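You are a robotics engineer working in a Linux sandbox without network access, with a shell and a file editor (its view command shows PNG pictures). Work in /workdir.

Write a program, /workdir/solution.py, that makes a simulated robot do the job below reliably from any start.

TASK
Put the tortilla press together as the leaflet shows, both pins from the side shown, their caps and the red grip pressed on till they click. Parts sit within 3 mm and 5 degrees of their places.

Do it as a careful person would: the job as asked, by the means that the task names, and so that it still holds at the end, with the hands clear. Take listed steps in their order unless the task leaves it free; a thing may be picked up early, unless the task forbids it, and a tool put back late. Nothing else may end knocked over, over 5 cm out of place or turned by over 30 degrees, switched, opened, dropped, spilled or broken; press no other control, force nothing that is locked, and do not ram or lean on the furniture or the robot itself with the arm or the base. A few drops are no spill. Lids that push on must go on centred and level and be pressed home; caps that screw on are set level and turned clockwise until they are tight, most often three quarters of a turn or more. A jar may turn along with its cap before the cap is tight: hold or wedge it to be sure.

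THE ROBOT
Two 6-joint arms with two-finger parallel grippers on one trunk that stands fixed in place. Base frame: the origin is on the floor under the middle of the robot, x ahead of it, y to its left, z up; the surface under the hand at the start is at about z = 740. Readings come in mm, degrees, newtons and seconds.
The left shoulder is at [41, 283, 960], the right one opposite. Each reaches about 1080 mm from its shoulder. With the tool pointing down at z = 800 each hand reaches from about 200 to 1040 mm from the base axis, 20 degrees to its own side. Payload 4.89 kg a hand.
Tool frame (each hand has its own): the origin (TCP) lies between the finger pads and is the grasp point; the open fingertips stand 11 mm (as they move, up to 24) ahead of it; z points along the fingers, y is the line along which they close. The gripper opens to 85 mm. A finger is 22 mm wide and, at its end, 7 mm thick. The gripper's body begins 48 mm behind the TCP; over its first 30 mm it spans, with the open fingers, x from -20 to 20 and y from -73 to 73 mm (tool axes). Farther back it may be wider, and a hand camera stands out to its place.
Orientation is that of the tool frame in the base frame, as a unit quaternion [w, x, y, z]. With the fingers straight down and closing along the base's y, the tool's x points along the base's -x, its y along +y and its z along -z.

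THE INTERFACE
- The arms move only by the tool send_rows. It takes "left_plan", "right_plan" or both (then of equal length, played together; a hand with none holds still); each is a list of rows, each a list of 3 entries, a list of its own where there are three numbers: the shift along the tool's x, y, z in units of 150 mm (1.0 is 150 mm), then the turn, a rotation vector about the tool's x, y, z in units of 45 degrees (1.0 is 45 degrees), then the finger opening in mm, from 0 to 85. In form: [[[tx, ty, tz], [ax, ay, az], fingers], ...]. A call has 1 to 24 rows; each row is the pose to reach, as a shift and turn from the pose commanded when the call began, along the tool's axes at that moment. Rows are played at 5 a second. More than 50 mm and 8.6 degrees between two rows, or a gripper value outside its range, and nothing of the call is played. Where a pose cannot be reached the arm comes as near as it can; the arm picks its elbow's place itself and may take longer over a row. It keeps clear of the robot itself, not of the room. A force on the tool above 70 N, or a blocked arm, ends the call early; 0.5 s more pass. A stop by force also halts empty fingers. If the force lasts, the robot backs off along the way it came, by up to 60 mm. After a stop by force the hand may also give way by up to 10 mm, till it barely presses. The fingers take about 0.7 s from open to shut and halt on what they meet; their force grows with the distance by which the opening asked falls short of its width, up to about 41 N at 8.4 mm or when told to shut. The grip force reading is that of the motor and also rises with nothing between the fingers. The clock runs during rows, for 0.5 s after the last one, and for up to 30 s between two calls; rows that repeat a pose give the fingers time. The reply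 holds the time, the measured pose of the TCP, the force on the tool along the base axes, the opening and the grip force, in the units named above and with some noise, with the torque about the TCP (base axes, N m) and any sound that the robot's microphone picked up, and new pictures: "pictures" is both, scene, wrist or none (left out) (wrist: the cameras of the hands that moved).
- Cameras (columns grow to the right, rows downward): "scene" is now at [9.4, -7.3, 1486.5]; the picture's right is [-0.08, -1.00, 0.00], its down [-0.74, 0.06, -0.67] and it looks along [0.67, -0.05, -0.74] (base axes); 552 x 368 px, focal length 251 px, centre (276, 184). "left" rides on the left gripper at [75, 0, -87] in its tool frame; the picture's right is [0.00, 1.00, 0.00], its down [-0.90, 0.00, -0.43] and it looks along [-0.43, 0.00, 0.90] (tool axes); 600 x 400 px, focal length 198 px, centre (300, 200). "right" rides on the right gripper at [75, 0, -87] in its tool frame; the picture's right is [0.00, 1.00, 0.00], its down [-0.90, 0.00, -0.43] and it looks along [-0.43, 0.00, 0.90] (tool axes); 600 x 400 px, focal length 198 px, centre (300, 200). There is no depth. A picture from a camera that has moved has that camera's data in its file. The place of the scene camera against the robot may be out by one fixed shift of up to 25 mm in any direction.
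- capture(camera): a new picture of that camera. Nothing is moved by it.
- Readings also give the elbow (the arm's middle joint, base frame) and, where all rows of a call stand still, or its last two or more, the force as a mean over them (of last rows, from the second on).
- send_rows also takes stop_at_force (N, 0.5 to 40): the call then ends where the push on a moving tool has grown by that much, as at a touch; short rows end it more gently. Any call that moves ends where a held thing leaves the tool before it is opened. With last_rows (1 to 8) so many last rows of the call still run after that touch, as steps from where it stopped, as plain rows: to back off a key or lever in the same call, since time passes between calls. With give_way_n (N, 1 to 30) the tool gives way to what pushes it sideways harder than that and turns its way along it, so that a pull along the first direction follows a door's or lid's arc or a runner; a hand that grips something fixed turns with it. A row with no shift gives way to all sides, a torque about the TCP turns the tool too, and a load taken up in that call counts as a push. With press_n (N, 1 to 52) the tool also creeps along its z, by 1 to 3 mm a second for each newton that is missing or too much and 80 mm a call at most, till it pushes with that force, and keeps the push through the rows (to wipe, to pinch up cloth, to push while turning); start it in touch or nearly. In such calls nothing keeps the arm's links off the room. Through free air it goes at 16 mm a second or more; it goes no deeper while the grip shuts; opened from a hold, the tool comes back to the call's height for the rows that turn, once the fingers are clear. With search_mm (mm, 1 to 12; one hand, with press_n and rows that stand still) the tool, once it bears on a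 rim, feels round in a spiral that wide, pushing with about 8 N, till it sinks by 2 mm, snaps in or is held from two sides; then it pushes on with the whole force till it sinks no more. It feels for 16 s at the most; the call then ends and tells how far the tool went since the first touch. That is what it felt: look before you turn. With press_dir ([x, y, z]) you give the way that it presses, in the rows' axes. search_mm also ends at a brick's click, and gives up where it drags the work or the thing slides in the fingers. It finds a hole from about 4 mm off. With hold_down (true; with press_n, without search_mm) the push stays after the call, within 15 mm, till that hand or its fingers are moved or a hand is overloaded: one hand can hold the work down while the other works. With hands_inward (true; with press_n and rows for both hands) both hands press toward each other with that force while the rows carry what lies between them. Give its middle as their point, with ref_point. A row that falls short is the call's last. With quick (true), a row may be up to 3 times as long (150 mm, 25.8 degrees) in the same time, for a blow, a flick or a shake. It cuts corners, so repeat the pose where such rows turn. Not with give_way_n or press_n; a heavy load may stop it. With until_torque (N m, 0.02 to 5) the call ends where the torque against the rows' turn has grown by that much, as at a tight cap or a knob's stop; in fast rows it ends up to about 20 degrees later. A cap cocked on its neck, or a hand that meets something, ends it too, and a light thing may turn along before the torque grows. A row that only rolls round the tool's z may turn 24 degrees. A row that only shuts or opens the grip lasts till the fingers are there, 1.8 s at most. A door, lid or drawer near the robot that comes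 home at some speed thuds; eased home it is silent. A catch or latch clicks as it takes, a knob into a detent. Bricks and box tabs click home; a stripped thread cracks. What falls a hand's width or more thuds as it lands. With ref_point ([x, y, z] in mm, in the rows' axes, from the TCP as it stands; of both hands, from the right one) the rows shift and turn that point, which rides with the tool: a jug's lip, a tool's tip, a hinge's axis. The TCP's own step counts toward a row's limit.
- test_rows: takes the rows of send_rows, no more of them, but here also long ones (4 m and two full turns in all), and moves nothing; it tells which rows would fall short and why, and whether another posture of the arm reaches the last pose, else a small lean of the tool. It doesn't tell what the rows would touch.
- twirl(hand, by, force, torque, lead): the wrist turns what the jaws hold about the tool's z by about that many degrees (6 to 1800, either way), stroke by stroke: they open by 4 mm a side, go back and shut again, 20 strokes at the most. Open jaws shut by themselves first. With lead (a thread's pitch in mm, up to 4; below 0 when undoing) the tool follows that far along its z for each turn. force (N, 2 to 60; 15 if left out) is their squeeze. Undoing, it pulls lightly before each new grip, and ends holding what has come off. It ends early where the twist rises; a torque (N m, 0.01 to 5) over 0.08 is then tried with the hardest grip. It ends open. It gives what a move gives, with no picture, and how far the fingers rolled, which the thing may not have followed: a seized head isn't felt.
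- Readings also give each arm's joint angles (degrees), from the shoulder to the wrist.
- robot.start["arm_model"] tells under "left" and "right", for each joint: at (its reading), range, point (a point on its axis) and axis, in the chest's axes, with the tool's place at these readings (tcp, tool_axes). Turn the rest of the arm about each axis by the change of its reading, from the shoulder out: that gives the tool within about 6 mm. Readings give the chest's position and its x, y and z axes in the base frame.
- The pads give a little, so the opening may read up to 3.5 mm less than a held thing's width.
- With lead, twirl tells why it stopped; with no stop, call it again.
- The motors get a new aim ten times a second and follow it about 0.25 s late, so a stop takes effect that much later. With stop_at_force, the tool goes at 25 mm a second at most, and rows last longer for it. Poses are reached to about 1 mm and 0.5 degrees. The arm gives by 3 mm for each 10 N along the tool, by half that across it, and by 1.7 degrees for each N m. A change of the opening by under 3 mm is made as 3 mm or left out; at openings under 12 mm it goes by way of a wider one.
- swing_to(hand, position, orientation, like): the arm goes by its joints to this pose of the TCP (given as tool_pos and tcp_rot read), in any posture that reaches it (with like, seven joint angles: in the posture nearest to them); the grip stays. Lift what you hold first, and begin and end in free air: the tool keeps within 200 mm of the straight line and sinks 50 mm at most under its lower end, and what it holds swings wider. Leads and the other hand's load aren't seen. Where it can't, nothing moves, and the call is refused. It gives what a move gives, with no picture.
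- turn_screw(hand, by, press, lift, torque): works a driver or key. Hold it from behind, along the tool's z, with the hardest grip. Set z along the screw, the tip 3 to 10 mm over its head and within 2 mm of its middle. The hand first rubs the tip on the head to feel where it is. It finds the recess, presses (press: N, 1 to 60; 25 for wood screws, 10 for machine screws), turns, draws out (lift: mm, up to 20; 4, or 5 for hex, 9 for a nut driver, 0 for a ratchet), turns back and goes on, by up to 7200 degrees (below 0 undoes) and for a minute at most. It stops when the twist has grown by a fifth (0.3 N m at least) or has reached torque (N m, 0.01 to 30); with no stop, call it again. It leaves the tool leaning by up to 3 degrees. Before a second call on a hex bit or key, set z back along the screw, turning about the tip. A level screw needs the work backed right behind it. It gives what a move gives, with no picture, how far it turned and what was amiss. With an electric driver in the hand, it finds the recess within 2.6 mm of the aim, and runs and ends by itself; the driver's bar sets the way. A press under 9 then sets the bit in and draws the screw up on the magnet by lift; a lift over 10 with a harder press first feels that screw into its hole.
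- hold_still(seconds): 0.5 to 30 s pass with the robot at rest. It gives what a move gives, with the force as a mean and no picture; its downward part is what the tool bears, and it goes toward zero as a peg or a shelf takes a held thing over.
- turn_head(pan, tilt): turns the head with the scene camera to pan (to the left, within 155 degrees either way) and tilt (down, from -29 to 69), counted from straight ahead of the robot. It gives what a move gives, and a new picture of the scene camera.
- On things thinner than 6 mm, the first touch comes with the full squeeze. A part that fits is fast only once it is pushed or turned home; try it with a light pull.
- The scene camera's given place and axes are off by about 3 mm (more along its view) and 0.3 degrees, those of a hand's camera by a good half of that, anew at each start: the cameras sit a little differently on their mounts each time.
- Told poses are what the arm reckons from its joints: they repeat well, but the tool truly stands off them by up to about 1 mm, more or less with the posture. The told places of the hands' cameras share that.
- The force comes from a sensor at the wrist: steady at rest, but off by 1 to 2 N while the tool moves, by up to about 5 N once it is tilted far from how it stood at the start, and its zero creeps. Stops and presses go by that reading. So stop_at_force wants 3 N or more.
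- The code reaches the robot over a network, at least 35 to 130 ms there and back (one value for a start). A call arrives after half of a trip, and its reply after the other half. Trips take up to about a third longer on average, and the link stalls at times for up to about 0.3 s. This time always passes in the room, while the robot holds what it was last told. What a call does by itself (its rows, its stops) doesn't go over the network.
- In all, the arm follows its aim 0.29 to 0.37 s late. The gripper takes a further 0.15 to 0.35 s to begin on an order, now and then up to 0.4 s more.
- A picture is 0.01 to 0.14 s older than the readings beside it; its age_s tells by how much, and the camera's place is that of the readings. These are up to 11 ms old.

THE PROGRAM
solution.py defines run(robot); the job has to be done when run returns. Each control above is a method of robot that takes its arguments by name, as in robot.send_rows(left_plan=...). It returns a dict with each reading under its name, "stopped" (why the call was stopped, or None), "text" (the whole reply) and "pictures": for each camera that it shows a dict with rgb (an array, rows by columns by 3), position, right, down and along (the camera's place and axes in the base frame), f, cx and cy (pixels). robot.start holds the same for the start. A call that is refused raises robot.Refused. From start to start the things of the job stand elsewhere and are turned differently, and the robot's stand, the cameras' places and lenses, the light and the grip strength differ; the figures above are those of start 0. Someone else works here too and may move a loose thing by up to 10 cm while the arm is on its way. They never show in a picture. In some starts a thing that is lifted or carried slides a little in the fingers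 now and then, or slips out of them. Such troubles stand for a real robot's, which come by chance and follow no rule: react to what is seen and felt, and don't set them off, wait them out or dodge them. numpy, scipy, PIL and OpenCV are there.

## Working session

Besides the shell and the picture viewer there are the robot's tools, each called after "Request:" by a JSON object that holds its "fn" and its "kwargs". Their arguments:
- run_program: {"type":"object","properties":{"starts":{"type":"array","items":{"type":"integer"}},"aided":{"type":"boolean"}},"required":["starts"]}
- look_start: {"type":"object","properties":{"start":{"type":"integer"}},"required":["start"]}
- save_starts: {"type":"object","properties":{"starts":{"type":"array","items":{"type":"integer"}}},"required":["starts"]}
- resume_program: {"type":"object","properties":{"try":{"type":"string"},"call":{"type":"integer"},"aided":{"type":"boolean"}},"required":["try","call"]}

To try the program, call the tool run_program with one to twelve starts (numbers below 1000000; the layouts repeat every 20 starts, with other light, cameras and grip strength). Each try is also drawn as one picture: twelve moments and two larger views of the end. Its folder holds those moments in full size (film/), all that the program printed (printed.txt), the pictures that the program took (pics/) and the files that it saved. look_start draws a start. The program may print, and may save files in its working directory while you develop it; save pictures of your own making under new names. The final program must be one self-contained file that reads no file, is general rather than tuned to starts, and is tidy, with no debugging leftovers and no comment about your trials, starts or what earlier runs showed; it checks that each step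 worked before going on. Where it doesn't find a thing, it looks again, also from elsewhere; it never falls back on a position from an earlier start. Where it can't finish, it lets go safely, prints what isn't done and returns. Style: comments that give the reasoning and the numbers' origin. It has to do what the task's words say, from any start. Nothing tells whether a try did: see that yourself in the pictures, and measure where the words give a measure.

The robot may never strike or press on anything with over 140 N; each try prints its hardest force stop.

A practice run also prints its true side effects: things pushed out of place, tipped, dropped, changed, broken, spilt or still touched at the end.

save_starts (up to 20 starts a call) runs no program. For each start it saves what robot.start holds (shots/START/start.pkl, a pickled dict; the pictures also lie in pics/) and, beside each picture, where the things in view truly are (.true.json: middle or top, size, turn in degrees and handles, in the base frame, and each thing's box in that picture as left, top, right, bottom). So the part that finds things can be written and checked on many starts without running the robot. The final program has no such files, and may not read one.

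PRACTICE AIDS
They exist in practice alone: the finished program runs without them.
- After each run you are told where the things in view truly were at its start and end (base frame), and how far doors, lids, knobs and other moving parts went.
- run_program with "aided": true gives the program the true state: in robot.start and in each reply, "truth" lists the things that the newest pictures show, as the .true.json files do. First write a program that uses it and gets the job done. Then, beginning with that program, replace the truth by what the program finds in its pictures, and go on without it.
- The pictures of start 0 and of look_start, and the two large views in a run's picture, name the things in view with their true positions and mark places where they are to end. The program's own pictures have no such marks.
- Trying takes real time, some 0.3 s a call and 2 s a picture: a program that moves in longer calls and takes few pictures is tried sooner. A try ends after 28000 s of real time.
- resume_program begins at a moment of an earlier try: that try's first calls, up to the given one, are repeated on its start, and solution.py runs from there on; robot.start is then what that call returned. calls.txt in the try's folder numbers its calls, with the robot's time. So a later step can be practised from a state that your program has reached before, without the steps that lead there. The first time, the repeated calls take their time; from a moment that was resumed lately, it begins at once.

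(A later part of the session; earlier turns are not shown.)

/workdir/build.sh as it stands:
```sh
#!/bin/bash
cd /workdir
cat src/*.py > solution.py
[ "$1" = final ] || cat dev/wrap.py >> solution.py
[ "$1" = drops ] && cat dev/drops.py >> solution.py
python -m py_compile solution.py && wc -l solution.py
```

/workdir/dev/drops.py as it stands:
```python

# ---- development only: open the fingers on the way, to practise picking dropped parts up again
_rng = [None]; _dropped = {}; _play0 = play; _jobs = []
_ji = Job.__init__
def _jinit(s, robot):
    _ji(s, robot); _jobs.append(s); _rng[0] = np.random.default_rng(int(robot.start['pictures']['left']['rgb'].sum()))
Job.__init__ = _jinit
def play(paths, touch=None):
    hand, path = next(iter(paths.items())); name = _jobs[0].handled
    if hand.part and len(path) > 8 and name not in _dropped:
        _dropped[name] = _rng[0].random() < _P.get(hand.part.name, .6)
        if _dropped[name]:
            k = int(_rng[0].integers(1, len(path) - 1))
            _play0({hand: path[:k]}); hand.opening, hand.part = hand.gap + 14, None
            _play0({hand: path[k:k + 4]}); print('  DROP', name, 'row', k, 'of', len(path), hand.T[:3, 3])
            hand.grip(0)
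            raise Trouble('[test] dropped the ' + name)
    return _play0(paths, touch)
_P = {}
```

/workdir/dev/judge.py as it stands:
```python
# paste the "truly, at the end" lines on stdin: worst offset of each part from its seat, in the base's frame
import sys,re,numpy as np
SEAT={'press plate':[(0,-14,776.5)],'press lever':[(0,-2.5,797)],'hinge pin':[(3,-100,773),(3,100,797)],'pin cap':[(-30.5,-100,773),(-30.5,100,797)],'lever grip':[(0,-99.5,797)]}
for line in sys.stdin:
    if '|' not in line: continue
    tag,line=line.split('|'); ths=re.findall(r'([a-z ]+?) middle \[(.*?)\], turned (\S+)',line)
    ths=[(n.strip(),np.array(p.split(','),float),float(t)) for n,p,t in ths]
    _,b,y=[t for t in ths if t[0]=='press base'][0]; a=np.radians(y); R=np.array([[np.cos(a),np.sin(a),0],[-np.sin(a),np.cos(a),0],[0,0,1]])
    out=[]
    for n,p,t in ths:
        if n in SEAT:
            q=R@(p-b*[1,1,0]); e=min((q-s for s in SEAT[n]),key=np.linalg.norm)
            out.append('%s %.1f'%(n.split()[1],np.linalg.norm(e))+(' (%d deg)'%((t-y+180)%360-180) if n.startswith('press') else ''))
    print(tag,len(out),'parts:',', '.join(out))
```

Request:
{"fn": "resume_program", "kwargs": {"try": "027_start76", "call": 502}}

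```text
start 76: the program ran to its end; ended at 1533 s after 223 calls; force stops 0; side effects: none; picture: runs/035_start76/film.png
truly, at the start (base frame, mm): press base middle [689.0, -76.0, 774.0], turned 91.0 degrees; press plate middle [688.0, 155.0, 753.0], turned 101.0 degrees; press lever middle [457.0, -237.0, 762.0], turned -29.0 degrees; hinge pin middle [636.0, -266.0, 755.0], turned -66.0 degrees; hinge pin middle [682.0, -246.0, 755.0], turned -66.0 degrees; lever grip middle [594.0, -469.0, 752.0], turned -165.0 degrees; pin cap middle [659.0, 292.0, 748.0], turned 129.0 degrees; pin cap middle [539.0, 241.0, 748.0], turned 114.0 degrees; pin rest middle [659.0, -256.0, 746.0], turned -66.0 degrees; narrow drying board middle [453.0, -244.0, 747.0], turned -119.0 degrees
truly, at the end (base frame, mm): press base middle [477.0, -29.0, 774.0], turned -95.0 degrees; press plate middle [463.0, -27.0, 776.0], turned -95.0 degrees; press lever middle [475.0, -28.0, 797.0], turned -95.0 degrees; hinge pin middle [377.0, -23.0, 772.0], turned -168.0 degrees; hinge pin middle [577.0, -40.0, 797.0], turned -5.0 degrees; lever grip middle [378.0, -20.0, 797.0], turned -25.0 degrees; pin cap middle [380.0, 10.0, 773.0], turned -27.0 degrees; pin cap middle [579.0, -7.0, 797.0], turned -8.0 degrees; narrow drying board middle [453.0, -244.0, 747.0], turned -119.0 degrees; pin rest middle [659.0, -256.0, 746.0], turned -66.0 degrees
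1121s Looking again: the cap lies too near the press.
1533s The press is put together.
```

Request:
{"fn": "resume_program", "kwargs": {"try": "027_start79", "call": 731}}

```text
start 79: the program ran to its end; ended at 1648 s after 95 calls; force stops 0; side effects: none; picture: runs/036_start79/film.png
truly, at the start (base frame, mm): press base middle [649.0, -118.0, 774.0], turned 92.0 degrees; press plate middle [566.0, 123.0, 753.0], turned -53.0 degrees; press lever middle [556.0, -354.0, 762.0], turned -17.0 degrees; hinge pin middle [742.0, -304.0, 755.0], turned -108.0 degrees; hinge pin middle [790.0, -320.0, 755.0], turned -108.0 degrees; lever grip middle [834.0, -462.0, 752.0], turned 162.0 degrees; pin cap middle [693.0, 300.0, 748.0], turned 80.0 degrees; pin cap middle [691.0, 366.0, 748.0], turned 54.0 degrees; narrow drying board middle [554.0, -361.0, 747.0], turned -107.0 degrees; pin rest middle [766.0, -312.0, 746.0], turned -108.0 degrees
truly, at the end (base frame, mm): press base middle [528.0, -16.0, 774.0], turned -84.0 degrees; press plate middle [514.0, -19.0, 776.0], turned -84.0 degrees; press lever middle [527.0, -18.0, 797.0], turned -84.0 degrees; hinge pin middle [429.0, -29.0, 772.0], turned -2.0 degrees; hinge pin middle [628.0, -9.0, 797.0], turned 5.0 degrees; lever grip middle [430.0, -27.0, 797.0], turned 130.0 degrees; pin cap middle [625.0, 24.0, 797.0], turned -174.0 degrees; pin cap middle [425.0, 4.0, 773.0], turned 6.0 degrees; narrow drying board middle [553.0, -359.0, 747.0], turned -109.0 degrees; pin rest middle [766.0, -312.0, 746.0], turned -108.0 degrees
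1648s The press is put together.
```

```bash
cd /workdir; for d in runs/032* runs/033* runs/034* runs/035* runs/036*; do echo $d; grep -E '^(==|  off|Look|Not|The)' $d/log.txt | cut -c1-170 | tail -12; done; python dev/judge.py <<'EOF'
73|press base middle [478.0, -62.0, 774.0], turned -98.0 degrees; press plate middle [465.0, -60.0, 776.0], turned -98.0 degrees; press lever middle [476.0, -62.0, 797.0], turned -98.0 degrees; hinge pin middle [379.0, -51.0, 773.0], turned -178.0 degrees; hinge pin middle [577.0, -78.0, 797.0], turned 174.0 degrees; lever grip middle [380.0, -48.0, 797.0], turned -97.0 degrees; pin cap middle [383.0, -18.0, 773.0], turned -22.0 degrees; pin cap middle [581.0, -45.0, 797.0], turned -9.0 degrees
80|press base middle [592.0, -31.0, 774.0], turned -96.0 degrees; press plate middle [578.0, -29.0, 776.0], turned -96.0 degrees; press lever middle [591.0, -30.0, 797.0], turned 84.0 degrees; hinge pin middle [692.0, -44.0, 797.0], turned 170.0 degrees; hinge pin middle [492.0, -23.0, 772.0], turned 168.0 degrees; lever grip middle [494.0, -19.0, 797.0], turned -45.0 degrees; pin cap middle [496.0, 10.0, 773.0], turned -6.0 degrees; pin cap middle [695.0, -10.0, 797.0], turned 177.0 degrees
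83|press base middle [540.0, 51.0, 774.0], turned -85.0 degrees; press plate middle [526.0, 50.0, 776.0], turned -85.0 degrees; press lever middle [539.0, 51.0, 797.0], turned -85.0 degrees; hinge pin middle [641.0, 56.0, 797.0], turned 6.0 degrees; hinge pin middle [441.0, 40.0, 772.0], turned -172.0 degrees; lever grip middle [441.0, 43.0, 797.0], turned -85.0 degrees; pin cap middle [638.0, 89.0, 797.0], turned 5.0 degrees; pin cap middle [438.0, 73.0, 772.0], turned -174.0 degrees
76|press base middle [477.0, -29.0, 774.0], turned -95.0 degrees; press plate middle [463.0, -27.0, 776.0], turned -95.0 degrees; press lever middle [475.0, -28.0, 797.0], turned -95.0 degrees; hinge pin middle [377.0, -23.0, 772.0], turned -168.0 degrees; hinge pin middle [577.0, -40.0, 797.0], turned -5.0 degrees; lever grip middle [378.0, -20.0, 797.0], turned -25.0 degrees; pin cap middle [380.0, 10.0, 773.0], turned -27.0 degrees; pin cap middle [579.0, -7.0, 797.0], turned -8.0 degrees
79|press base middle [528.0, -16.0, 774.0], turned -84.0 degrees; press plate middle [514.0, -19.0, 776.0], turned -84.0 degrees; press lever middle [527.0, -18.0, 797.0], turned -84.0 degrees; hinge pin middle [429.0, -29.0, 772.0], turned -2.0 degrees; hinge pin middle [628.0, -9.0, 797.0], turned 5.0 degrees; lever grip middle [430.0, -27.0, 797.0], turned 130.0 degrees; pin cap middle [625.0, 24.0, 797.0], turned -174.0 degrees; pin cap middle [425.0, 4.0, 773.0], turned 6.0 degrees
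EOF
```

```text
runs/032_start73
== ('slide_on', "lever's cap") 1011s #95 cpu 31
  off plate [1.5 0.4] plate's pin [0.3 0.4] plate's cap [0.2 0.1] lever [15.6  0.5] lever's pin [0.5 0.3] lever's cap [1.4 0.9]
== ('press_home', "lever's cap") 1087s #127 cpu 48
  off plate [1.  0.3] plate's pin [0.4 0.5] plate's cap [0.3 0.3] lever [12.1  0.4] lever's pin [0. 0.] lever's cap [0.2 0.2]
== ('centre', 'lever') 1123s #143 cpu 50
  off plate [1.1 0.5] plate's pin [0.4 0.3] plate's cap [0.3 0.1] lever [0.2 0.4] lever's pin [0.4 0.1] lever's cap [0.3 0.5]
== ('slide_on', 'grip') 1155s #156 cpu 53
  off plate [0.8 0.4] plate's pin [0.4 0.4] plate's cap [0.1 0.2] lever [0.2 0.6] lever's pin [0.2 0.1] lever's cap [0.1 0.2] grip [0.9 1.2]
== ('press_home', 'grip') 1241s #204 cpu 58
  off plate [0.9 0.4] plate's pin [0.4 0.3] plate's cap [0.1 0.1] lever [0.8 0.7] lever's pin [0.2 0.1] lever's cap [0.  0.3] grip [0.7 0.1]
== None 1278s #222 cpu 59
The press is put together.
runs/033_start80
== ('slide_on', "lever's cap") 1148s #178 cpu 79
  off plate [1.8 0.3] plate's pin [0.3 0.4] plate's cap [0.1 0.7] lever [14.7  0.3] lever's pin [0.5 0.4] lever's cap [1.3 0.7]
== ('press_home', "lever's cap") 1232s #210 cpu 102
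  off plate [0.8 0.4] plate's pin [0.3 0.5] plate's cap [0.1 0.7] lever [13.2  0.3] lever's pin [0.1 0.2] lever's cap [0.4 0.4]
== ('centre', 'lever') 1271s #227 cpu 104
  off plate [0.5 0.3] plate's pin [0.3 0.5] plate's cap [0.2 0.7] lever [0.3 0.4] lever's pin [0.3 0.1] lever's cap [0.2 0. ]
== ('slide_on', 'grip') 1304s #240 cpu 104
  off plate [0.2 0.1] plate's pin [0.2 0.2] plate's cap [0.4 0.5] lever [0.6 0.3] lever's pin [0.1 0.1] lever's cap [0.4 0. ] grip [1.5 1.1]
== ('press_home', 'grip') 1386s #284 cpu 110
  off plate [0.2 0. ] plate's pin [0.2 0.3] plate's cap [0.4 0.6] lever [0.5 0.3] lever's pin [0.2 0.4] lever's cap [0.3 0.1] grip [1.3 0.2]
== None 1422s #301 cpu 111
The press is put together.
runs/034_start83
  off plate [1.2 0.3] plate's pin [0.2 0.4] plate's cap [0.2 0.4] lever [0.5 0.1] lever's pin [0.1 0.6] lever's cap [0.4 0.1]
== ('slide_on', 'grip') 1137s #27 cpu 7
Looking again: the grip lies too near the press.
  off plate [1.1 0.1] plate's pin [0.1 0.3] plate's cap [0.2 0.1] lever [16.9  0.4] lever's pin [0.1 1. ] lever's cap [0.2 0.3]
== ('centre', 'lever') 1250s #93 cpu 23
  off plate [1. 0.] plate's pin [0.1 0.3] plate's cap [0.3 0. ] lever [1.3 0. ] lever's pin [0.4 0.7] lever's cap [0.2 0.2]
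== ('slide_on', 'grip') 1283s #106 cpu 24
  off plate [0.2 0.1] plate's pin [0.2 0.4] plate's cap [0.4 0.1] lever [0.3 0.4] lever's pin [0.3 0. ] lever's cap [0.4 0.2] grip [0.6 1. ]
== ('press_home', 'grip') 1384s #154 cpu 38
  off plate [0.3 0.1] plate's pin [0.2 0.5] plate's cap [0.5 0. ] lever [0.4 0.4] lever's pin [0.4 0.1] lever's cap [0.4 0.3] grip [0.6 0.2]
== None 1421s #172 cpu 39
The press is put together.
runs/035_start76
== ('slide_on', "lever's cap") 1239s #93 cpu 45
  off plate [2. 0.] plate's pin [0.3 0.5] plate's cap [0.2 0.2] lever [15.7  0.5] lever's pin [0.6 0.1] lever's cap [1.6 0.9]
== ('press_home', "lever's cap") 1326s #125 cpu 65
  off plate [1.6 0. ] plate's pin [0.3 0.5] plate's cap [0.2 0.1] lever [14.5  0.7] lever's pin [0. 0.] lever's cap [0.3 0.5]
== ('centre', 'lever') 1364s #141 cpu 66
  off plate [1.2 0.1] plate's pin [0.5 0.4] plate's cap [0.3 0.1] lever [0.4 0.2] lever's pin [0.1 0.4] lever's cap [0.2 0.3]
== ('slide_on', 'grip') 1396s #154 cpu 69
  off plate [0.7 0.1] plate's pin [0.4 0.5] plate's cap [0.  0.2] lever [1.1 0.8] lever's pin [0.2 0.2] lever's cap [0.2 0.2] grip [1.2 1.2]
== ('press_home', 'grip') 1484s #199 cpu 75
  off plate [0.7 0.1] plate's pin [0.4 0.5] plate's cap [0.  0.3] lever [1.9 0.7] lever's pin [0.3 0.2] lever's cap [0.2 0. ] grip [1.4 0.2]
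== None 1525s #219 cpu 76
The press is put together.
runs/036_start79
  off plate [1.  0.2] plate's pin [0.1 0.4] plate's cap [0. 1.] lever [1.4 0.1] lever's pin [0.7 0.2] lever's cap [0.  0.4]
== ('slide_on', 'grip') 1515s #25 cpu 7
  off plate [0.6 0.3] plate's pin [0.3 0.4] plate's cap [0.  0.8] lever [2.2 0.6] lever's pin [0.5 0.4] lever's cap [0.1 0.6] grip [0.4 0.8]
== ('press_home', 'grip') 1602s #71 cpu 20
  off plate [0.6 0.2] plate's pin [0.3 0.5] plate's cap [0.  0.8] lever [2.9 0.6] lever's pin [0.5 0.4] lever's cap [0.1 0.6] grip [0.7 0.4]
== None 1640s #91 cpu 21
The press is put together.
73 7 parts: plate 1.0 (0 deg), lever 0.6 (0 deg), pin 0.4, pin 1.0, grip 0.6, cap 0.2, cap 0.8
80 7 parts: plate 0.7 (0 deg), lever 1.7 (-180 deg), pin 1.0, pin 1.2, grip 1.9, cap 0.3, cap 1.2
83 7 parts: plate 0.5 (0 deg), lever 1.5 (0 deg), pin 1.3, pin 1.3, grip 0.7, cap 1.5, cap 1.1
76 7 parts: plate 0.9 (0 deg), lever 0.9 (0 deg), pin 1.0, pin 1.0, grip 0.3, cap 0.1, cap 0.4
79 7 parts: plate 1.6 (0 deg), lever 2.3 (0 deg), pin 1.1, pin 0.5, grip 1.1, cap 1.1, cap 0.4
```

View /workdir/runs/033_start80/film.png

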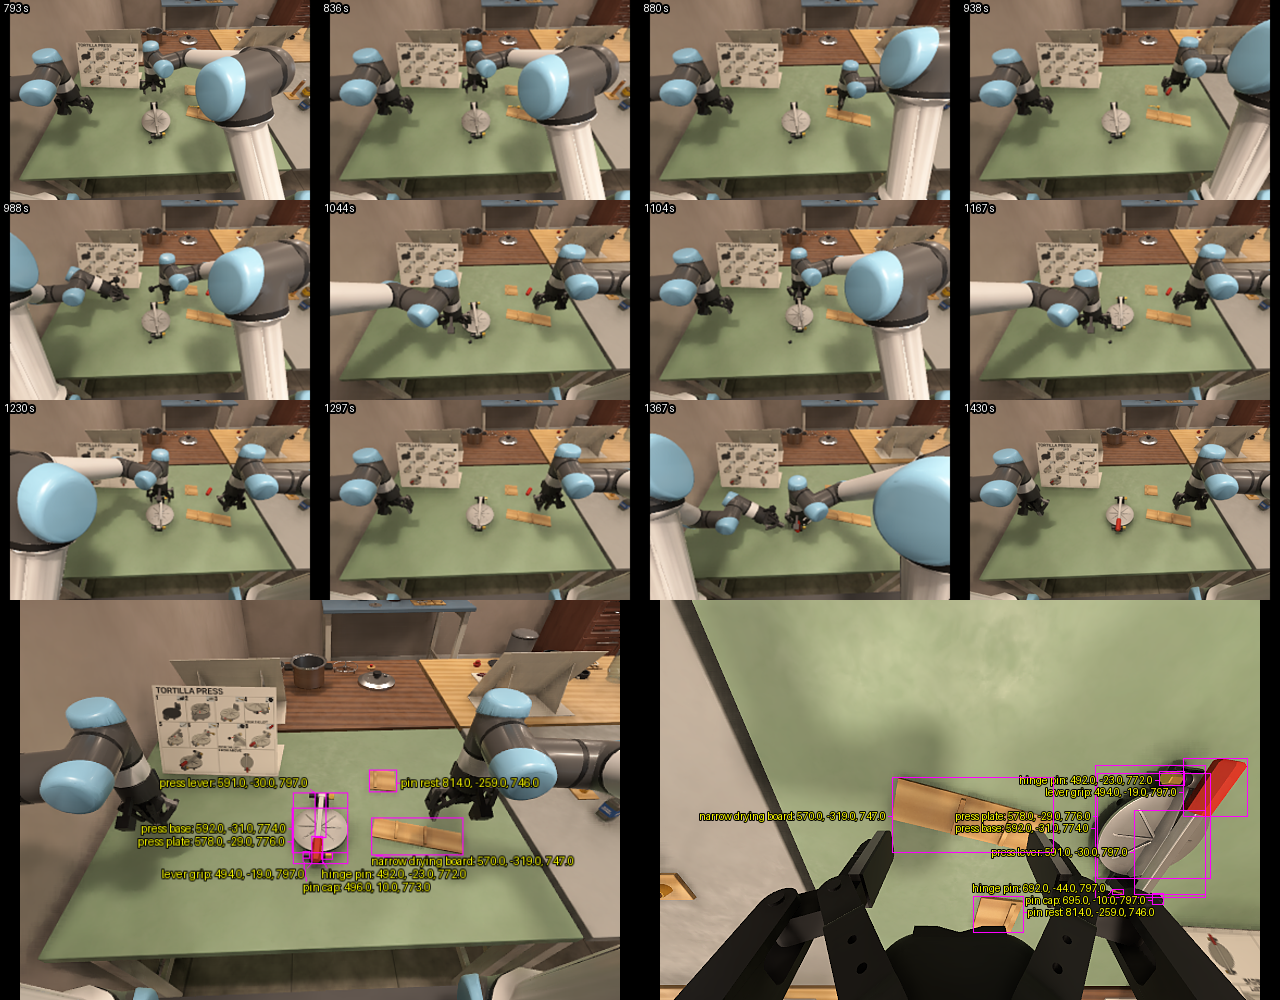

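```bash
cd /workdir && cp -r src tmp/src_v32 && ./build.sh drops
```

```text
1279 solution.py
```

Request:
{"fn": "run_program", "kwargs": {"starts": [84,85,86,87,88,89,90,91,92,93,94,95], "aided": true}}

```text
start 84: the program ran to its end; ended at 1144 s after 541 calls; force stops 0; side effects: none; picture: runs/037_start84/film.png
truly, at the start (base frame, mm): press base middle [691.0, -24.0, 774.0], turned -63.0 degrees; press plate middle [497.0, 219.0, 753.0], turned 100.0 degrees; press lever middle [610.0, -338.0, 762.0], turned 19.0 degrees; hinge pin middle [792.0, -246.0, 755.0], turned -90.0 degrees; hinge pin middle [842.0, -246.0, 755.0], turned -90.0 degrees; lever grip middle [846.0, -412.0, 752.0], turned 157.0 degrees; pin cap middle [733.0, 353.0, 748.0], turned 94.0 degrees; pin cap middle [579.0, 351.0, 748.0], turned 118.0 degrees; narrow drying board middle [613.0, -346.0, 747.0], turned -71.0 degrees; pin rest middle [817.0, -246.0, 746.0], turned -90.0 degrees; instruction leaflet middle [890.0, 353.0, 873.0], turned -94.0 degrees
truly, at the end (base frame, mm): press base middle [539.0, -36.0, 774.0], turned -86.0 degrees; press plate middle [525.0, -37.0, 776.0], turned -86.0 degrees; press lever middle [538.0, -35.0, 797.0], turned 94.0 degrees; hinge pin middle [640.0, -31.0, 797.0], turned -174.0 degrees; hinge pin middle [440.0, -47.0, 772.0], turned 4.0 degrees; lever grip middle [440.0, -42.0, 797.0], turned 57.0 degrees; pin cap middle [437.0, -13.0, 772.0], turned -175.0 degrees; pin cap middle [637.0, 2.0, 797.0], turned -132.0 degrees; narrow drying board middle [611.0, -348.0, 747.0], turned -71.0 degrees; pin rest middle [809.0, -249.0, 746.0], turned -90.0 degrees; instruction leaflet middle [890.0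, 353.0, 873.0], turned -94.0 degrees
153s Looking again: [test] dropped the plate.
269s Looking again: [test] dropped the plate's pin.
349s Looking again: the fingers missed the pin.
623s Looking again: [test] dropped the lever.
971s Looking again: [test] dropped the grip.
1144s The press is put together.

start 85: the program ran to its end; ended at 1961 s after 926 calls; force stops 1, the hardest at 134 N; side effects: none; picture: runs/037_start85/film.png
truly, at the start (base frame, mm): press base middle [622.0, -87.0, 774.0], turned 73.0 degrees; press plate middle [712.0, 161.0, 753.0], turned -165.0 degrees; press lever middle [507.0, -344.0, 762.0], turned -25.0 degrees; hinge pin middle [871.0, -173.0, 755.0], turned -105.0 degrees; hinge pin middle [920.0, -186.0, 755.0], turned -105.0 degrees; lever grip middle [786.0, -377.0, 752.0], turned 149.0 degrees; pin cap middle [528.0, 271.0, 748.0], turned 60.0 degrees; pin cap middle [587.0, 368.0, 748.0], turned 69.0 degrees; narrow drying board middle [504.0, -351.0, 747.0], turned -115.0 degrees; instruction leaflet middle [949.0, 112.0, 873.0], turned -87.0 degrees
truly, at the end (base frame, mm): press base middle [478.0, -10.0, 774.0], turned -84.0 degrees; press plate middle [464.0, -11.0, 776.0], turned -85.0 degrees; press lever middle [476.0, -9.0, 797.0], turned -84.0 degrees; hinge pin middle [379.0, -22.0, 773.0], turned 6.0 degrees; hinge pin middle [578.0, -3.0, 797.0], turned -175.0 degrees; lever grip middle [379.0, -19.0, 797.0], turned 94.0 degrees; pin cap middle [575.0, 30.0, 797.0], turned 7.0 degrees; pin cap middle [376.0, 11.0, 773.0], turned -175.0 degrees; narrow drying board middle [504.0, -351.0, 747.0], turned -115.0 degrees
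259s Looking again: [test] dropped the plate.
383s Looking again: [test] dropped the plate's pin.
546s Looking again: [test] dropped the plate's cap.
667s Looking again: stopped in row 21 (right hand): the force on the tool passed its limit at 134 N (the readings are from after the stop); the commanded pose is now the measured one.
834s Looking again: the pin lies too near the press.
1123s Looking again: [test] dropped the lever.
1264s Looking again: [test] dropped the lever's pin.
1319s Looking again: the pin lies too near the press.
1616s Looking again: [test] dropped the lever's cap.
1784s Looking again: [test] dropped the grip.
1961s The press is put together.

start 86: the program ran to its end; ended at 1321 s after 656 calls; force stops 0; side effects: none; picture: runs/037_start86/film.png
truly, at the start (base frame, mm): press base middle [595.0, -7.0, 774.0], turned 95.0 degrees; press plate middle [652.0, 235.0, 753.0], turned -161.0 degrees; press lever middle [487.0, -281.0, 762.0], turned 18.0 degrees; hinge pin middle [725.0, -214.0, 755.0], turned -65.0 degrees; hinge pin middle [770.0, -193.0, 755.0], turned -65.0 degrees; lever grip middle [630.0, -361.0, 752.0], turned -168.0 degrees; pin cap middle [561.0, 422.0, 748.0], turned 121.0 degrees; pin cap middle [697.0, 415.0, 748.0], turned 106.0 degrees; narrow drying board middle [490.0, -288.0, 747.0], turned -72.0 degrees; pin rest middle [748.0, -204.0, 746.0], turned -65.0 degrees; instruction leaflet middle [915.0, 288.0, 873.0], turned -83.0 degrees
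truly, at the end (base frame, mm): press base middle [506.0, 36.0, 774.0], turned -93.0 degrees; press plate middle [492.0, 37.0, 776.0], turned -93.0 degrees; press lever middle [505.0, 38.0, 797.0], turned -93.0 degrees; hinge pin middle [406.0, 39.0, 772.0], turned -3.0 degrees; hinge pin middle [606.0, 28.0, 797.0], turned 179.0 degrees; lever grip middle [407.0, 43.0, 797.0], turned 86.0 degrees; pin cap middle [608.0, 62.0, 797.0], turned 177.0 degrees; pin cap middle [408.0, 73.0, 772.0], turned 178.0 degrees; narrow drying board middle [490.0, -288.0, 747.0], turned -72.0 degrees; pin rest middle [748.0, -204.0, 746.0], turned -65.0 degrees; instruction leaflet middle [915.0, 288.0, 873.0], turned -83.0 degrees
124s Looking again: the fingers missed the base.
311s Looking again: [test] dropped the plate.
429s Looking again: [test] dropped the plate's pin.
584s Looking again: [test] dropped the plate's cap.
760s Looking again: [test] dropped the lever.
1150s Looking again: [test] dropped the grip.
1320s The press is put together.

start 87: the program ran to its end; ended at 1236 s after 627 calls; force stops 1, the hardest at 74 N; side effects: none; picture: runs/037_start87/film.png
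truly, at the start (base frame, mm): press base middle [655.0, -88.0, 774.0], turned 0.0 degrees; press plate middle [651.0, 168.0, 753.0], turned -106.0 degrees; press lever middle [499.0, -329.0, 762.0], turned 3.0 degrees; hinge pin middle [639.0, -272.0, 755.0], turned -115.0 degrees; hinge pin middle [685.0, -293.0, 755.0], turned -115.0 degrees; lever grip middle [694.0, -427.0, 752.0], turned 168.0 degrees; pin cap middle [671.0, 381.0, 748.0], turned 94.0 degrees; pin cap middle [703.0, 322.0, 748.0], turned 65.0 degrees; instruction leaflet middle [892.0, 127.0, 873.0], turned -92.0 degrees; narrow drying board middle [499.0, -337.0, 747.0], turned -87.0 degrees; pin rest middle [662.0, -283.0, 746.0], turned -115.0 degrees
truly, at the end (base frame, mm): press base middle [507.0, -28.0, 774.0], turned -83.0 degrees; press plate middle [494.0, -30.0, 776.0], turned -83.0 degrees; press lever middle [506.0, -28.0, 797.0], turned -83.0 degrees; hinge pin middle [409.0, -44.0, 773.0], turned 1.0 degrees; hinge pin middle [607.0, -19.0, 797.0], turned -174.0 degrees; lever grip middle [409.0, -40.0, 797.0], turned -83.0 degrees; pin cap middle [405.0, -11.0, 773.0], turned 0.0 degrees; pin cap middle [603.0, 15.0, 797.0], turned -173.0 degrees; narrow drying board middle [499.0, -337.0, 747.0], turned -87.0 degrees; pin rest middle [662.0, -283.0, 746.0], turned -114.0 degrees
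88s Looking again: the fingers met something at the base.
247s Looking again: stopped in row 3 (left hand): the force on the tool passed its limit at 74 N (the readings are from after the stop); the commanded pose is now the measured one.
561s Looking again: the lever slipped out of the fingers.
691s Looking again: [test] dropped the lever's pin.
906s Looking again: [test] dropped the lever's cap.
1069s Looking again: [test] dropped the grip.
1236s The press is put together.

start 88: the program ran to its end; ended at 1385 s after 663 calls; force stops 0; side effects: none; picture: runs/037_start88/film.png
truly, at the start (base frame, mm): press base middle [623.0, -3.0, 774.0], turned 92.0 degrees; press plate middle [556.0, 233.0, 753.0], turned -27.0 degrees; press lever middle [558.0, -278.0, 762.0], turned -19.0 degrees; hinge pin middle [725.0, -195.0, 755.0], turned -63.0 degrees; hinge pin middle [770.0, -172.0, 755.0], turned -63.0 degrees; lever grip middle [728.0, -300.0, 752.0], turned -174.0 degrees; pin cap middle [708.0, 311.0, 748.0], turned 112.0 degrees; pin cap middle [734.0, 270.0, 748.0], turned 66.0 degrees; narrow drying board middle [555.0, -285.0, 747.0], turned -109.0 degrees; pin rest middle [748.0, -184.0, 746.0], turned -63.0 degrees; instruction leaflet middle [890.0, 162.0, 873.0], turned -85.0 degrees
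truly, at the end (base frame, mm): press base middle [590.0, 13.0, 774.0], turned -93.0 degrees; press plate middle [576.0, 14.0, 776.0], turned -93.0 degrees; press lever middle [589.0, 13.0, 797.0], turned -93.0 degrees; hinge pin middle [490.0, 15.0, 772.0], turned -10.0 degrees; hinge pin middle [691.0, 6.0, 797.0], turned -4.0 degrees; lever grip middle [491.0, 18.0, 797.0], turned 87.0 degrees; pin cap middle [492.0, 49.0, 773.0], turned -5.0 degrees; pin cap middle [692.0, 39.0, 797.0], turned -1.0 degrees; narrow drying board middle [556.0, -285.0, 747.0], turned -109.0 degrees; pin rest middle [748.0, -184.0, 746.0], turned -63.0 degrees
39s Looking again: the fingers missed the base.
507s Looking again: [test] dropped the lever.
700s Looking again: [test] dropped the lever's pin.
868s Looking again: [test] dropped the lever's cap.
1040s Looking again: [test] dropped the grip.
1091s Looking again: the grip lies too near the press.
1385s The press is put together.

start 89: the program ran to its end; ended at 1764 s after 880 calls; force stops 0; side effects: none; picture: runs/037_start89/film.png
truly, at the start (base frame, mm): press base middle [618.0, -39.0, 774.0], turned 65.0 degrees; press plate middle [748.0, 201.0, 753.0], turned -82.0 degrees; press lever middle [649.0, -374.0, 762.0], turned -6.0 degrees; hinge pin middle [820.0, -196.0, 755.0], turned -127.0 degrees; hinge pin middle [860.0, -226.0, 755.0], turned -127.0 degrees; lever grip middle [921.0, -341.0, 752.0], turned 176.0 degrees; pin cap middle [567.0, 311.0, 748.0], turned 63.0 degrees; pin cap middle [890.0, 336.0, 748.0], turned 63.0 degrees; narrow drying board middle [648.0, -381.0, 747.0], turned -96.0 degrees; pin rest middle [840.0, -211.0, 746.0], turned -127.0 degrees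; instruction leaflet middle [1024.0, 256.0, 873.0], turned -88.0 degrees
truly, at the end (base frame, mm): press base middle [508.0, 34.0, 774.0], turned -95.0 degrees; press plate middle [494.0, 41.0, 776.0], turned -91.0 degrees; press lever middle [506.0, 35.0, 797.0], turned -95.0 degrees; hinge pin middle [608.0, 23.0, 797.0], turned 176.0 degrees; hinge pin middle [408.0, 39.0, 773.0], turned 175.0 degrees; lever grip middle [409.0, 43.0, 797.0], turned -95.0 degrees; pin cap middle [410.0, 73.0, 773.0], turned -9.0 degrees; pin cap middle [610.0, 56.0, 797.0], turned -5.0 degrees; narrow drying board middle [648.0, -381.0, 747.0], turned -96.0 degrees; pin rest middle [842.0, -211.0, 746.0], turned -127.0 degrees
40s Looking again: the fingers missed the base.
254s Looking again: [test] dropped the plate.
373s Looking again: [test] dropped the plate's pin.
418s Looking again: the pin lies too near the press.
680s Looking again: [test] dropped the plate's cap.
866s Looking again: [test] dropped the lever.
962s Looking again: the fingers missed the lever.
1007s Looking again: the fingers met something at the plate.
1048s Looking again: the fingers met something at the plate.
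1090s Looking again: the fingers met something at the plate.
1132s Looking again: the fingers met something at the plate.
1173s Looking again: the fingers met something at the plate.
1425s Looking again: [test] dropped the lever's cap.
1597s Looking again: [test] dropped the grip.
1764s Not done: plate.

start 90: the program ran to its end; ended at 1196 s after 586 calls; force stops 0; side effects: none; picture: runs/037_start90/film.png
truly, at the start (base frame, mm): press base middle [853.0, -111.0, 774.0], turned 97.0 degrees; press plate middle [743.0, 179.0, 753.0], turned -43.0 degrees; press lever middle [565.0, -262.0, 762.0], turned 13.0 degrees; hinge pin middle [790.0, -276.0, 755.0], turned -106.0 degrees; hinge pin middle [838.0, -290.0, 755.0], turned -106.0 degrees; lever grip middle [714.0, -419.0, 752.0], turned 161.0 degrees; pin cap middle [710.0, 351.0, 748.0], turned 63.0 degrees; pin cap middle [874.0, 337.0, 748.0], turned 73.0 degrees; narrow drying board middle [567.0, -269.0, 747.0], turned -77.0 degrees; pin rest middle [814.0, -283.0, 746.0], turned -106.0 degrees
truly, at the end (base frame, mm): press base middle [521.0, 24.0, 774.0], turned -94.0 degrees; press plate middle [508.0, 24.0, 776.0], turned -94.0 degrees; press lever middle [520.0, 24.0, 797.0], turned -93.0 degrees; hinge pin middle [621.0, 14.0, 797.0], turned 178.0 degrees; hinge pin middle [422.0, 27.0, 772.0], turned -9.0 degrees; lever grip middle [422.0, 30.0, 797.0], turned 49.0 degrees; pin cap middle [624.0, 47.0, 797.0], turned -4.0 degrees; pin cap middle [424.0, 61.0, 773.0], turned -6.0 degrees; narrow drying board middle [567.0, -269.0, 747.0], turned -77.0 degrees; pin rest middle [814.0, -283.0, 746.0], turned -106.0 degrees
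131s Looking again: the fingers missed the base.
393s Looking again: [test] dropped the plate's pin.
664s Looking again: [test] dropped the lever.
897s Looking again: [test] dropped the lever's cap.
1196s The press is put together.

start 91: the program ran to its end; ended at 1122 s after 534 calls; force stops 0; side effects: none; picture: runs/037_start91/film.png
truly, at the start (base frame, mm): press base middle [581.0, -6.0, 774.0], turned -103.0 degrees; press plate middle [617.0, 251.0, 753.0], turned -165.0 degrees; press lever middle [538.0, -260.0, 762.0], turned 21.0 degrees; hinge pin middle [767.0, -174.0, 755.0], turned -89.0 degrees; hinge pin middle [817.0, -173.0, 755.0], turned -89.0 degrees; lever grip middle [760.0, -333.0, 752.0], turned 168.0 degrees; pin cap middle [490.0, 454.0, 748.0], turned 66.0 degrees; pin cap middle [703.0, 409.0, 748.0], turned 64.0 degrees; narrow drying board middle [540.0, -267.0, 747.0], turned -69.0 degrees; instruction leaflet middle [869.0, 275.0, 873.0], turned -86.0 degrees; pin rest middle [792.0, -174.0, 746.0], turned -89.0 degrees
truly, at the end (base frame, mm): press base middle [576.0, 47.0, 774.0], turned -84.0 degrees; press plate middle [561.0, 45.0, 776.0], turned -84.0 degrees; press lever middle [574.0, 45.0, 797.0], turned -84.0 degrees; hinge pin middle [476.0, 33.0, 773.0], turned 0.0 degrees; hinge pin middle [676.0, 54.0, 797.0], turned -173.0 degrees; lever grip middle [477.0, 35.0, 797.0], turned 96.0 degrees; pin cap middle [473.0, 67.0, 773.0], turned -2.0 degrees; pin cap middle [673.0, 87.0, 797.0], turned -173.0 degrees; narrow drying board middle [540.0, -267.0, 747.0], turned -69.0 degrees; instruction leaflet middle [869.0, 275.0, 873.0], turned -86.0 degrees; pin rest middle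 [792.0, -174.0, 746.0], turned -89.0 degrees
63s Looking again: the fingers missed the base.
338s Looking again: [test] dropped the plate's cap.
760s Looking again: [test] dropped the grip.
814s Looking again: the grip lies too near the press.
1122s The press is put together.

start 92: the program ran to its end; ended at 1538 s after 720 calls; force stops 0; side effects: none; picture: runs/037_start92/film.png
truly, at the start (base frame, mm): press base middle [609.0, -49.0, 774.0], turned 83.0 degrees; press plate middle [533.0, 183.0, 753.0], turned 0.0 degrees; press lever middle [597.0, -315.0, 762.0], turned -26.0 degrees; hinge pin middle [766.0, -261.0, 755.0], turned -94.0 degrees; hinge pin middle [816.0, -265.0, 755.0], turned -94.0 degrees; lever grip middle [836.0, -375.0, 752.0], turned 170.0 degrees; pin cap middle [525.0, 315.0, 748.0], turned 57.0 degrees; pin cap middle [815.0, 297.0, 748.0], turned 68.0 degrees; narrow drying board middle [594.0, -322.0, 747.0], turned -116.0 degrees; pin rest middle [791.0, -263.0, 746.0], turned -94.0 degrees; instruction leaflet middle [971.0, 328.0, 873.0], turned -98.0 degrees
truly, at the end (base frame, mm): press base middle [591.0, -87.0, 774.0], turned -85.0 degrees; press plate middle [577.0, -89.0, 776.0], turned -86.0 degrees; press lever middle [589.0, -87.0, 797.0], turned 95.0 degrees; hinge pin middle [491.0, -97.0, 772.0], turned -176.0 degrees; hinge pin middle [691.0, -81.0, 797.0], turned 6.0 degrees; lever grip middle [492.0, -94.0, 797.0], turned 95.0 degrees; pin cap middle [489.0, -64.0, 773.0], turned -176.0 degrees; pin cap middle [689.0, -47.0, 797.0], turned 0.0 degrees; narrow drying board middle [597.0, -323.0, 747.0], turned -117.0 degrees; pin rest middle [791.0, -263.0, 746.0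], turned -94.0 degrees
108s Looking again: the fingers missed the base.
458s Looking again: [test] dropped the plate's cap.
641s Looking again: [test] dropped the lever.
806s Looking again: [test] dropped the lever's pin.
965s Looking again: the cap lies too near the press.
1116s Looking again: [test] dropped the lever's cap.
1331s Looking again: [test] dropped the grip.
1538s The press is put together.

start 93: the program ran to its end; ended at 1157 s after 554 calls; force stops 0; side effects: none; picture: runs/037_start93/film.png
truly, at the start (base frame, mm): press base middle [757.0, -91.0, 774.0], turned -81.0 degrees; press plate middle [769.0, 169.0, 753.0], turned 39.0 degrees; press lever middle [541.0, -308.0, 762.0], turned -9.0 degrees; hinge pin middle [816.0, -265.0, 755.0], turned -102.0 degrees; hinge pin middle [865.0, -275.0, 755.0], turned -102.0 degrees; lever grip middle [694.0, -369.0, 752.0], turned -160.0 degrees; pin cap middle [717.0, 333.0, 748.0], turned 59.0 degrees; pin cap middle [816.0, 331.0, 748.0], turned 56.0 degrees; narrow drying board middle [539.0, -315.0, 747.0], turned -99.0 degrees
truly, at the end (base frame, mm): press base middle [528.0, -5.0, 774.0], turned -93.0 degrees; press plate middle [514.0, -4.0, 776.0], turned -93.0 degrees; press lever middle [526.0, -4.0, 797.0], turned -93.0 degrees; hinge pin middle [428.0, -2.0, 773.0], turned 180.0 degrees; hinge pin middle [628.0, -13.0, 797.0], turned 178.0 degrees; lever grip middle [429.0, 2.0, 797.0], turned 23.0 degrees; pin cap middle [430.0, 31.0, 773.0], turned -174.0 degrees; pin cap middle [630.0, 20.0, 797.0], turned 176.0 degrees; narrow drying board middle [540.0, -315.0, 747.0], turned -99.0 degrees; pin rest middle [841.0, -270.0, 746.0], turned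 -102.0 degrees
50s Looking again: the fingers met something at the base.
233s Looking again: [test] dropped the plate.
302s Looking again: the left hand did not get where it should.
680s Looking again: [test] dropped the lever's pin.
868s Looking again: [test] dropped the lever's cap.
1157s The press is put together.

start 94: the program ran to its end; ended at 1354 s after 674 calls; force stops 0; side effects: none; picture: runs/037_start94/film.png
truly, at the start (base frame, mm): press base middle [639.0, 80.0, 774.0], turned 88.0 degrees; press plate middle [572.0, 308.0, 753.0], turned 87.0 degrees; press lever middle [513.0, -199.0, 762.0], turned 34.0 degrees; hinge pin middle [723.0, -93.0, 755.0], turned -123.0 degrees; hinge pin middle [765.0, -120.0, 755.0], turned -123.0 degrees; lever grip middle [883.0, -221.0, 752.0], turned -162.0 degrees; pin cap middle [621.0, 472.0, 748.0], turned 98.0 degrees; pin cap middle [718.0, 411.0, 748.0], turned 68.0 degrees; narrow drying board middle [517.0, -205.0, 747.0], turned -56.0 degrees; pin rest middle [744.0, -107.0, 746.0], turned -123.0 degrees; instruction leaflet middle [939.0, 226.0, 873.0], turned -109.0 degrees
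truly, at the end (base frame, mm): press base middle [477.0, 66.0, 774.0], turned -85.0 degrees; press plate middle [463.0, 65.0, 776.0], turned -85.0 degrees; press lever middle [475.0, 67.0, 797.0], turned -86.0 degrees; hinge pin middle [378.0, 55.0, 773.0], turned -174.0 degrees; hinge pin middle [577.0, 72.0, 797.0], turned -174.0 degrees; lever grip middle [378.0, 59.0, 797.0], turned 96.0 degrees; pin cap middle [575.0, 105.0, 797.0], turned -175.0 degrees; pin cap middle [375.0, 89.0, 773.0], turned 3.0 degrees; narrow drying board middle [517.0, -207.0, 747.0], turned -56.0 degrees; pin rest middle [752.0, -108.0, 746.0], turned -122.0 degrees
260s Looking again: [test] dropped the plate.
345s Looking again: [test] dropped the plate's pin.
635s Looking again: [test] dropped the lever.
776s Looking again: [test] dropped the lever's pin.
959s Looking again: [test] dropped the lever's cap.
1188s Looking again: [test] dropped the grip.
1354s The press is put together.

start 95: the program ran to its end; ended at 1287 s after 619 calls; force stops 0; side effects: none; picture: runs/037_start95/film.png
truly, at the start (base frame, mm): press base middle [649.0, -34.0, 774.0], turned -112.0 degrees; press plate middle [594.0, 218.0, 753.0], turned 92.0 degrees; press lever middle [472.0, -323.0, 762.0], turned -11.0 degrees; hinge pin middle [650.0, -261.0, 755.0], turned -75.0 degrees; hinge pin middle [698.0, -248.0, 755.0], turned -75.0 degrees; lever grip middle [660.0, -364.0, 752.0], turned 155.0 degrees; pin cap middle [603.0, 352.0, 748.0], turned 75.0 degrees; pin cap middle [672.0, 348.0, 748.0], turned 107.0 degrees; narrow drying board middle [470.0, -331.0, 747.0], turned -101.0 degrees; pin rest middle [674.0, -254.0, 746.0], turned -75.0 degrees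; instruction leaflet middle [931.0, 219.0, 873.0], turned -86.0 degrees
truly, at the end (base frame, mm): press base middle [540.0, -9.0, 774.0], turned -94.0 degrees; press plate middle [527.0, -8.0, 776.0], turned -95.0 degrees; press lever middle [539.0, -9.0, 797.0], turned -95.0 degrees; hinge pin middle [640.0, -20.0, 797.0], turned 175.0 degrees; hinge pin middle [441.0, -5.0, 773.0], turned 46.0 degrees; lever grip middle [442.0, -1.0, 797.0], turned 85.0 degrees; pin cap middle [643.0, 14.0, 797.0], turned 176.0 degrees; pin cap middle [443.0, 29.0, 773.0], turned 175.0 degrees; narrow drying board middle [470.0, -331.0, 747.0], turned -101.0 degrees; pin rest middle [676.0, -254.0, 746.0], turned -76.0 degrees
143s Looking again: [test] dropped the plate.
255s Looking again: [test] dropped the plate's pin.
410s Looking again: [test] dropped the plate's cap.
580s Looking again: [test] dropped the lever.
724s Looking again: [test] dropped the lever's pin.
803s Looking again: the pin slipped out of the fingers.
1115s Looking again: [test] dropped the grip.
1287s The press is put together.
```

```bash
cd /workdir; for s in 85 87; do echo "##### $s"; grep -n -B22 -A6 'passed its limit' runs/037_start$s/log.txt | cut -c1-260 | head -40; done
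```

```text
##### 85
106-  fit 906 inspect [74, 75] base 0.56 e [ 1.2  0.8 -0.2] -0.4 t0 | plate 0.93 e [0.9 1.  0.3] -0.1 t0 | pin 0.87 e [ 1.1  1.2 -0.2] 90.6 t89 | cap 0.00 e [ 79.  107.2  24.8] 28.6 t90
107-  off plate [1.4 0.4] plate's pin [0.3 0.5]
108-== ('slide_on', "plate's cap") 578s #291 cpu 78
109-  recognise [68] 1.50 cap 0.00 e [1.1 1.  0. ] -0.1 t90
110-  recognise [69] 1.50 cap 0.00 e [ 0.3 -0.8 -0. ] -89.7 t90
111-  recognise [70] 1.26 cap 0.00 e [ 1.1  0.6 -0. ] -0.9 t90
112-  recognise [72] 0.82 cap 0.00 e [604.  111.1  -0. ] 28.9 t90
113-  recognise [74, 75] 0.81 cap 0.00 e [94.2 64.  29.8] 38.5 t90
114-  recognise [77, 76] 1.40 cap 0.00 e [ 1.1  0.7 -0. ] -90.9 t90
115-  refine 1263 [77, 76] cap 0.98 e [ 1.1  0.7 -0. ] -91.4 t90 [97 97 96 89 47] slant 0
116-  refine 1324 [77, 76, 78] cap 0.93 e [0.5 1.  0.3] -89.9 t90 [92 62 78 61 97] slant 0
117-  refine 1333 [77, 76, 78]  [63 63 63] slant 0
118-  fit 1336 find [78] cap 1.00 e [0.2 1.1 0.3] -89.9 t90
119-   611s #301 play l [ 347.1 -103.2  765.9] F [ 0.1 -0.1  0.4] gap 34.4  
120-   626s #305 play r [434.2 -89.6 780.5] F [-2.3  0.1 -0.1] gap 0.0 TOUCH 
121-  fit 1338 sight [79, 80] cap 0.72 e [ 0.7 -0.2 -0.5] -90.4 t90 | base 0.34 e [ 0.7 -1.3  0.1] -0.4 t0 | plate 0.68 e [ 0.8 -0.6  0.7] -0.1 t0 | pin 0.73 e [ 0.4 -1.3 -0.1] 89.9 t90
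122-  slid [-0.2  0.1  1.2  0.2  0.  -0. ] gap 18.4
123-  feel  short 0.7 aside [-0.5  0.6 -0.6]
124-  fit 1339 inspect [81, 82] base 0.63 e [ 1.2  1.  -0.2] -0.5 t0 | plate 0.93 e [0.9 0.9 0.3] 0.3 t0 | pin 0.88 e [0.8 0.9 0.8] 89.5 t90 | cap 0.95 e [ 1.3 -0.1  0.9] -89.5 t90
125-  off plate [0.5 0.4] plate's pin [1.  0.5] plate's cap [1.3 0.5]
126-== ('press_home', "plate's cap") 654s #322 cpu 93
127-   662s #324 play l [416.1  37.  780.1] F [1.8 4.3 0.5] gap 0.0  
128:   667s #325 play r [ 435.5 -101.9  806. ] F [-3.4  0.9  0.3] gap 0.0 stopped in row 21 (right hand): the force on the tool passed its limit at 134 N (the readings are from after the stop); the commanded pose is now the measured one ['stops so far: 1, the 
129:Looking again: stopped in row 21 (right hand): the force on the tool passed its limit at 134 N (the readings are from after the stop); the commanded pose is now the measured one.
130-   673s #326 play l [478.5 339.9 939.1] F [ 0.  -0.2 -0.2] gap 0.0  ['stops so far: 1, the hardest at 134 N']
131-   674s #327 play l [478.5 339.8 939.1] F [ 0.3 -0.1 -0.3] gap 0.0  ['stops so far: 1, the hardest at 134 N']
132-   675s #328 play l [479.4 339.7 939.2] F [-0.4 -0.2  0.1] gap 0.0  ['stops so far: 1, the hardest at 134 N']
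133-   680s #329 play r [ 480.7 -340.   939.6] F [-1.1 -0.6  0.1] gap 0.0  ['stops so far: 1, the hardest at 134 N']
134-   681s #330 play r [ 480.6 -339.9  939.7] F [-0.9 -0.8  0.3] gap 0.0  ['stops so far: 1, the hardest at 134 N']
135-   684s #331 play l [ 479.9  169.9 1029.7] F [0.  0.1 0.5] gap 85.1  ['stops so far: 1, the hardest at 134 N']
##### 87
25-  recognise [22] 1.60 base 0.00 e [-0.   0.3  0.2] 0.0 t0
26-   141s #78 play r [533.7  76.7 797.6] F [-0.2  0.2  0.4] gap 65.9  
27-  recognise [23] 1.51 base 0.00 e [0.6 0.2 0.4] -0.2 t0
28-   156s #86 play r [571.   62.1 797.1] F [-0.2  0.8  0.2] gap 65.9  
29-  recognise [24] 1.44 base 0.00 e [ 0.9 -0.5  0.3] -0.5 t0
30-   171s #94 play r [596.1  33.1 797.3] F [-0.1  0.   0.2] gap 66.4  
31-  recognise [25] 1.40 base 0.00 e [ 0.3 -0.3  0.3] -0.1 t0
32-   186s #102 play r [607.   -2.2 796.6] F [-0.2  0.1  0.3] gap 66.4  
33-  recognise [26] 1.43 base 0.00 e [0.6 0.1 0.3] -0.1 t0
34-  fit 48 inspect [33, 34] base 0.90 e [ 0.8  0.2 -0. ] 0.0 t0
35-  off
36-== ('lay_in', 'plate') 221s #125 cpu 13
37-  recognise [27] 1.75 plate 0.00 e [ 1.9 -0.5  0.5] -0.0 t0
38-  recognise [28] 1.54 plate 0.00 e [2.3 0.8 0.5] 0.7 t0
39-  recognise [29] 1.83 plate 0.00 e [1.2 0.3 0.5] 0.4 t0
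40-  recognise [30] 1.73 plate 0.00 e [ 1.2 -0.3  0.4] 0.6 t0
41-  recognise [31] 1.41 plate 0.00 e [ 22.9 -12.8   0.5] 152.1 t0
42-  recognise [32] 1.42 plate 0.00 e [ 23.1 -11.6   0.4] 148.9 t0
43-  recognise [36, 35] 1.77 plate 0.00 e [1.  0.3 0.7] 0.2 t0
44-  refine 97 [36, 35, 37] plate 0.90 e [1.  0.3 0.8] 0.4 t0 [89  9] slant 0
45-  fit 99 find [37] plate 0.92 e [0.8 0.4 0.8] 0.4 t0
46-   242s #134 play l [664.7 164.4 771.6] F [-0.7 -0.9 -0.2] gap 28.4  
47:   247s #137 play l [506.6 -29.  836.1] F [-0.7 -1.1  0.2] gap 26.5 stopped in row 3 (left hand): the force on the tool passed its limit at 74 N (the readings are from after the stop); the commanded pose is now the measured one ['stops so far: 1, the hardes
48:Looking again: stopped in row 3 (left hand): the force on the tool passed its limit at 74 N (the readings are from after the stop); the commanded pose is now the measured one.
49-   251s #138 play l [479.9 340.2 939. ] F [ 0.1 -0.7  0.1] gap 26.5  ['stops so far: 1, the hardest at 74 N']
50-   252s #139 play l [480.  340.1 939. ] F [ 0.1 -0.6  0.1] gap 26.5  ['stops so far: 1, the hardest at 74 N']
51-   253s #140 play r [ 480.2 -339.8  939.8] F [-0.3  0.6 -0.4] gap 85.3  ['stops so far: 1, the hardest at 74 N']
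52-   254s #141 play r [ 480.2 -339.8  939.8] F [-0.4  0.4 -0.3] gap 85.3  ['stops so far: 1, the hardest at 74 N']
53-   257s #142 play l [ 469.5  210.1 1030.1] F [-0.3  0.7  0.1] gap 85.3  ['stops so far: 1, the hardest at 74 N']
54-   259s #143 play r [ 469.3 -210.4 1030.2] F [ 0.   0.  -0.2] gap 85.3  ['stops so far: 1, the hardest at 74 N']
```

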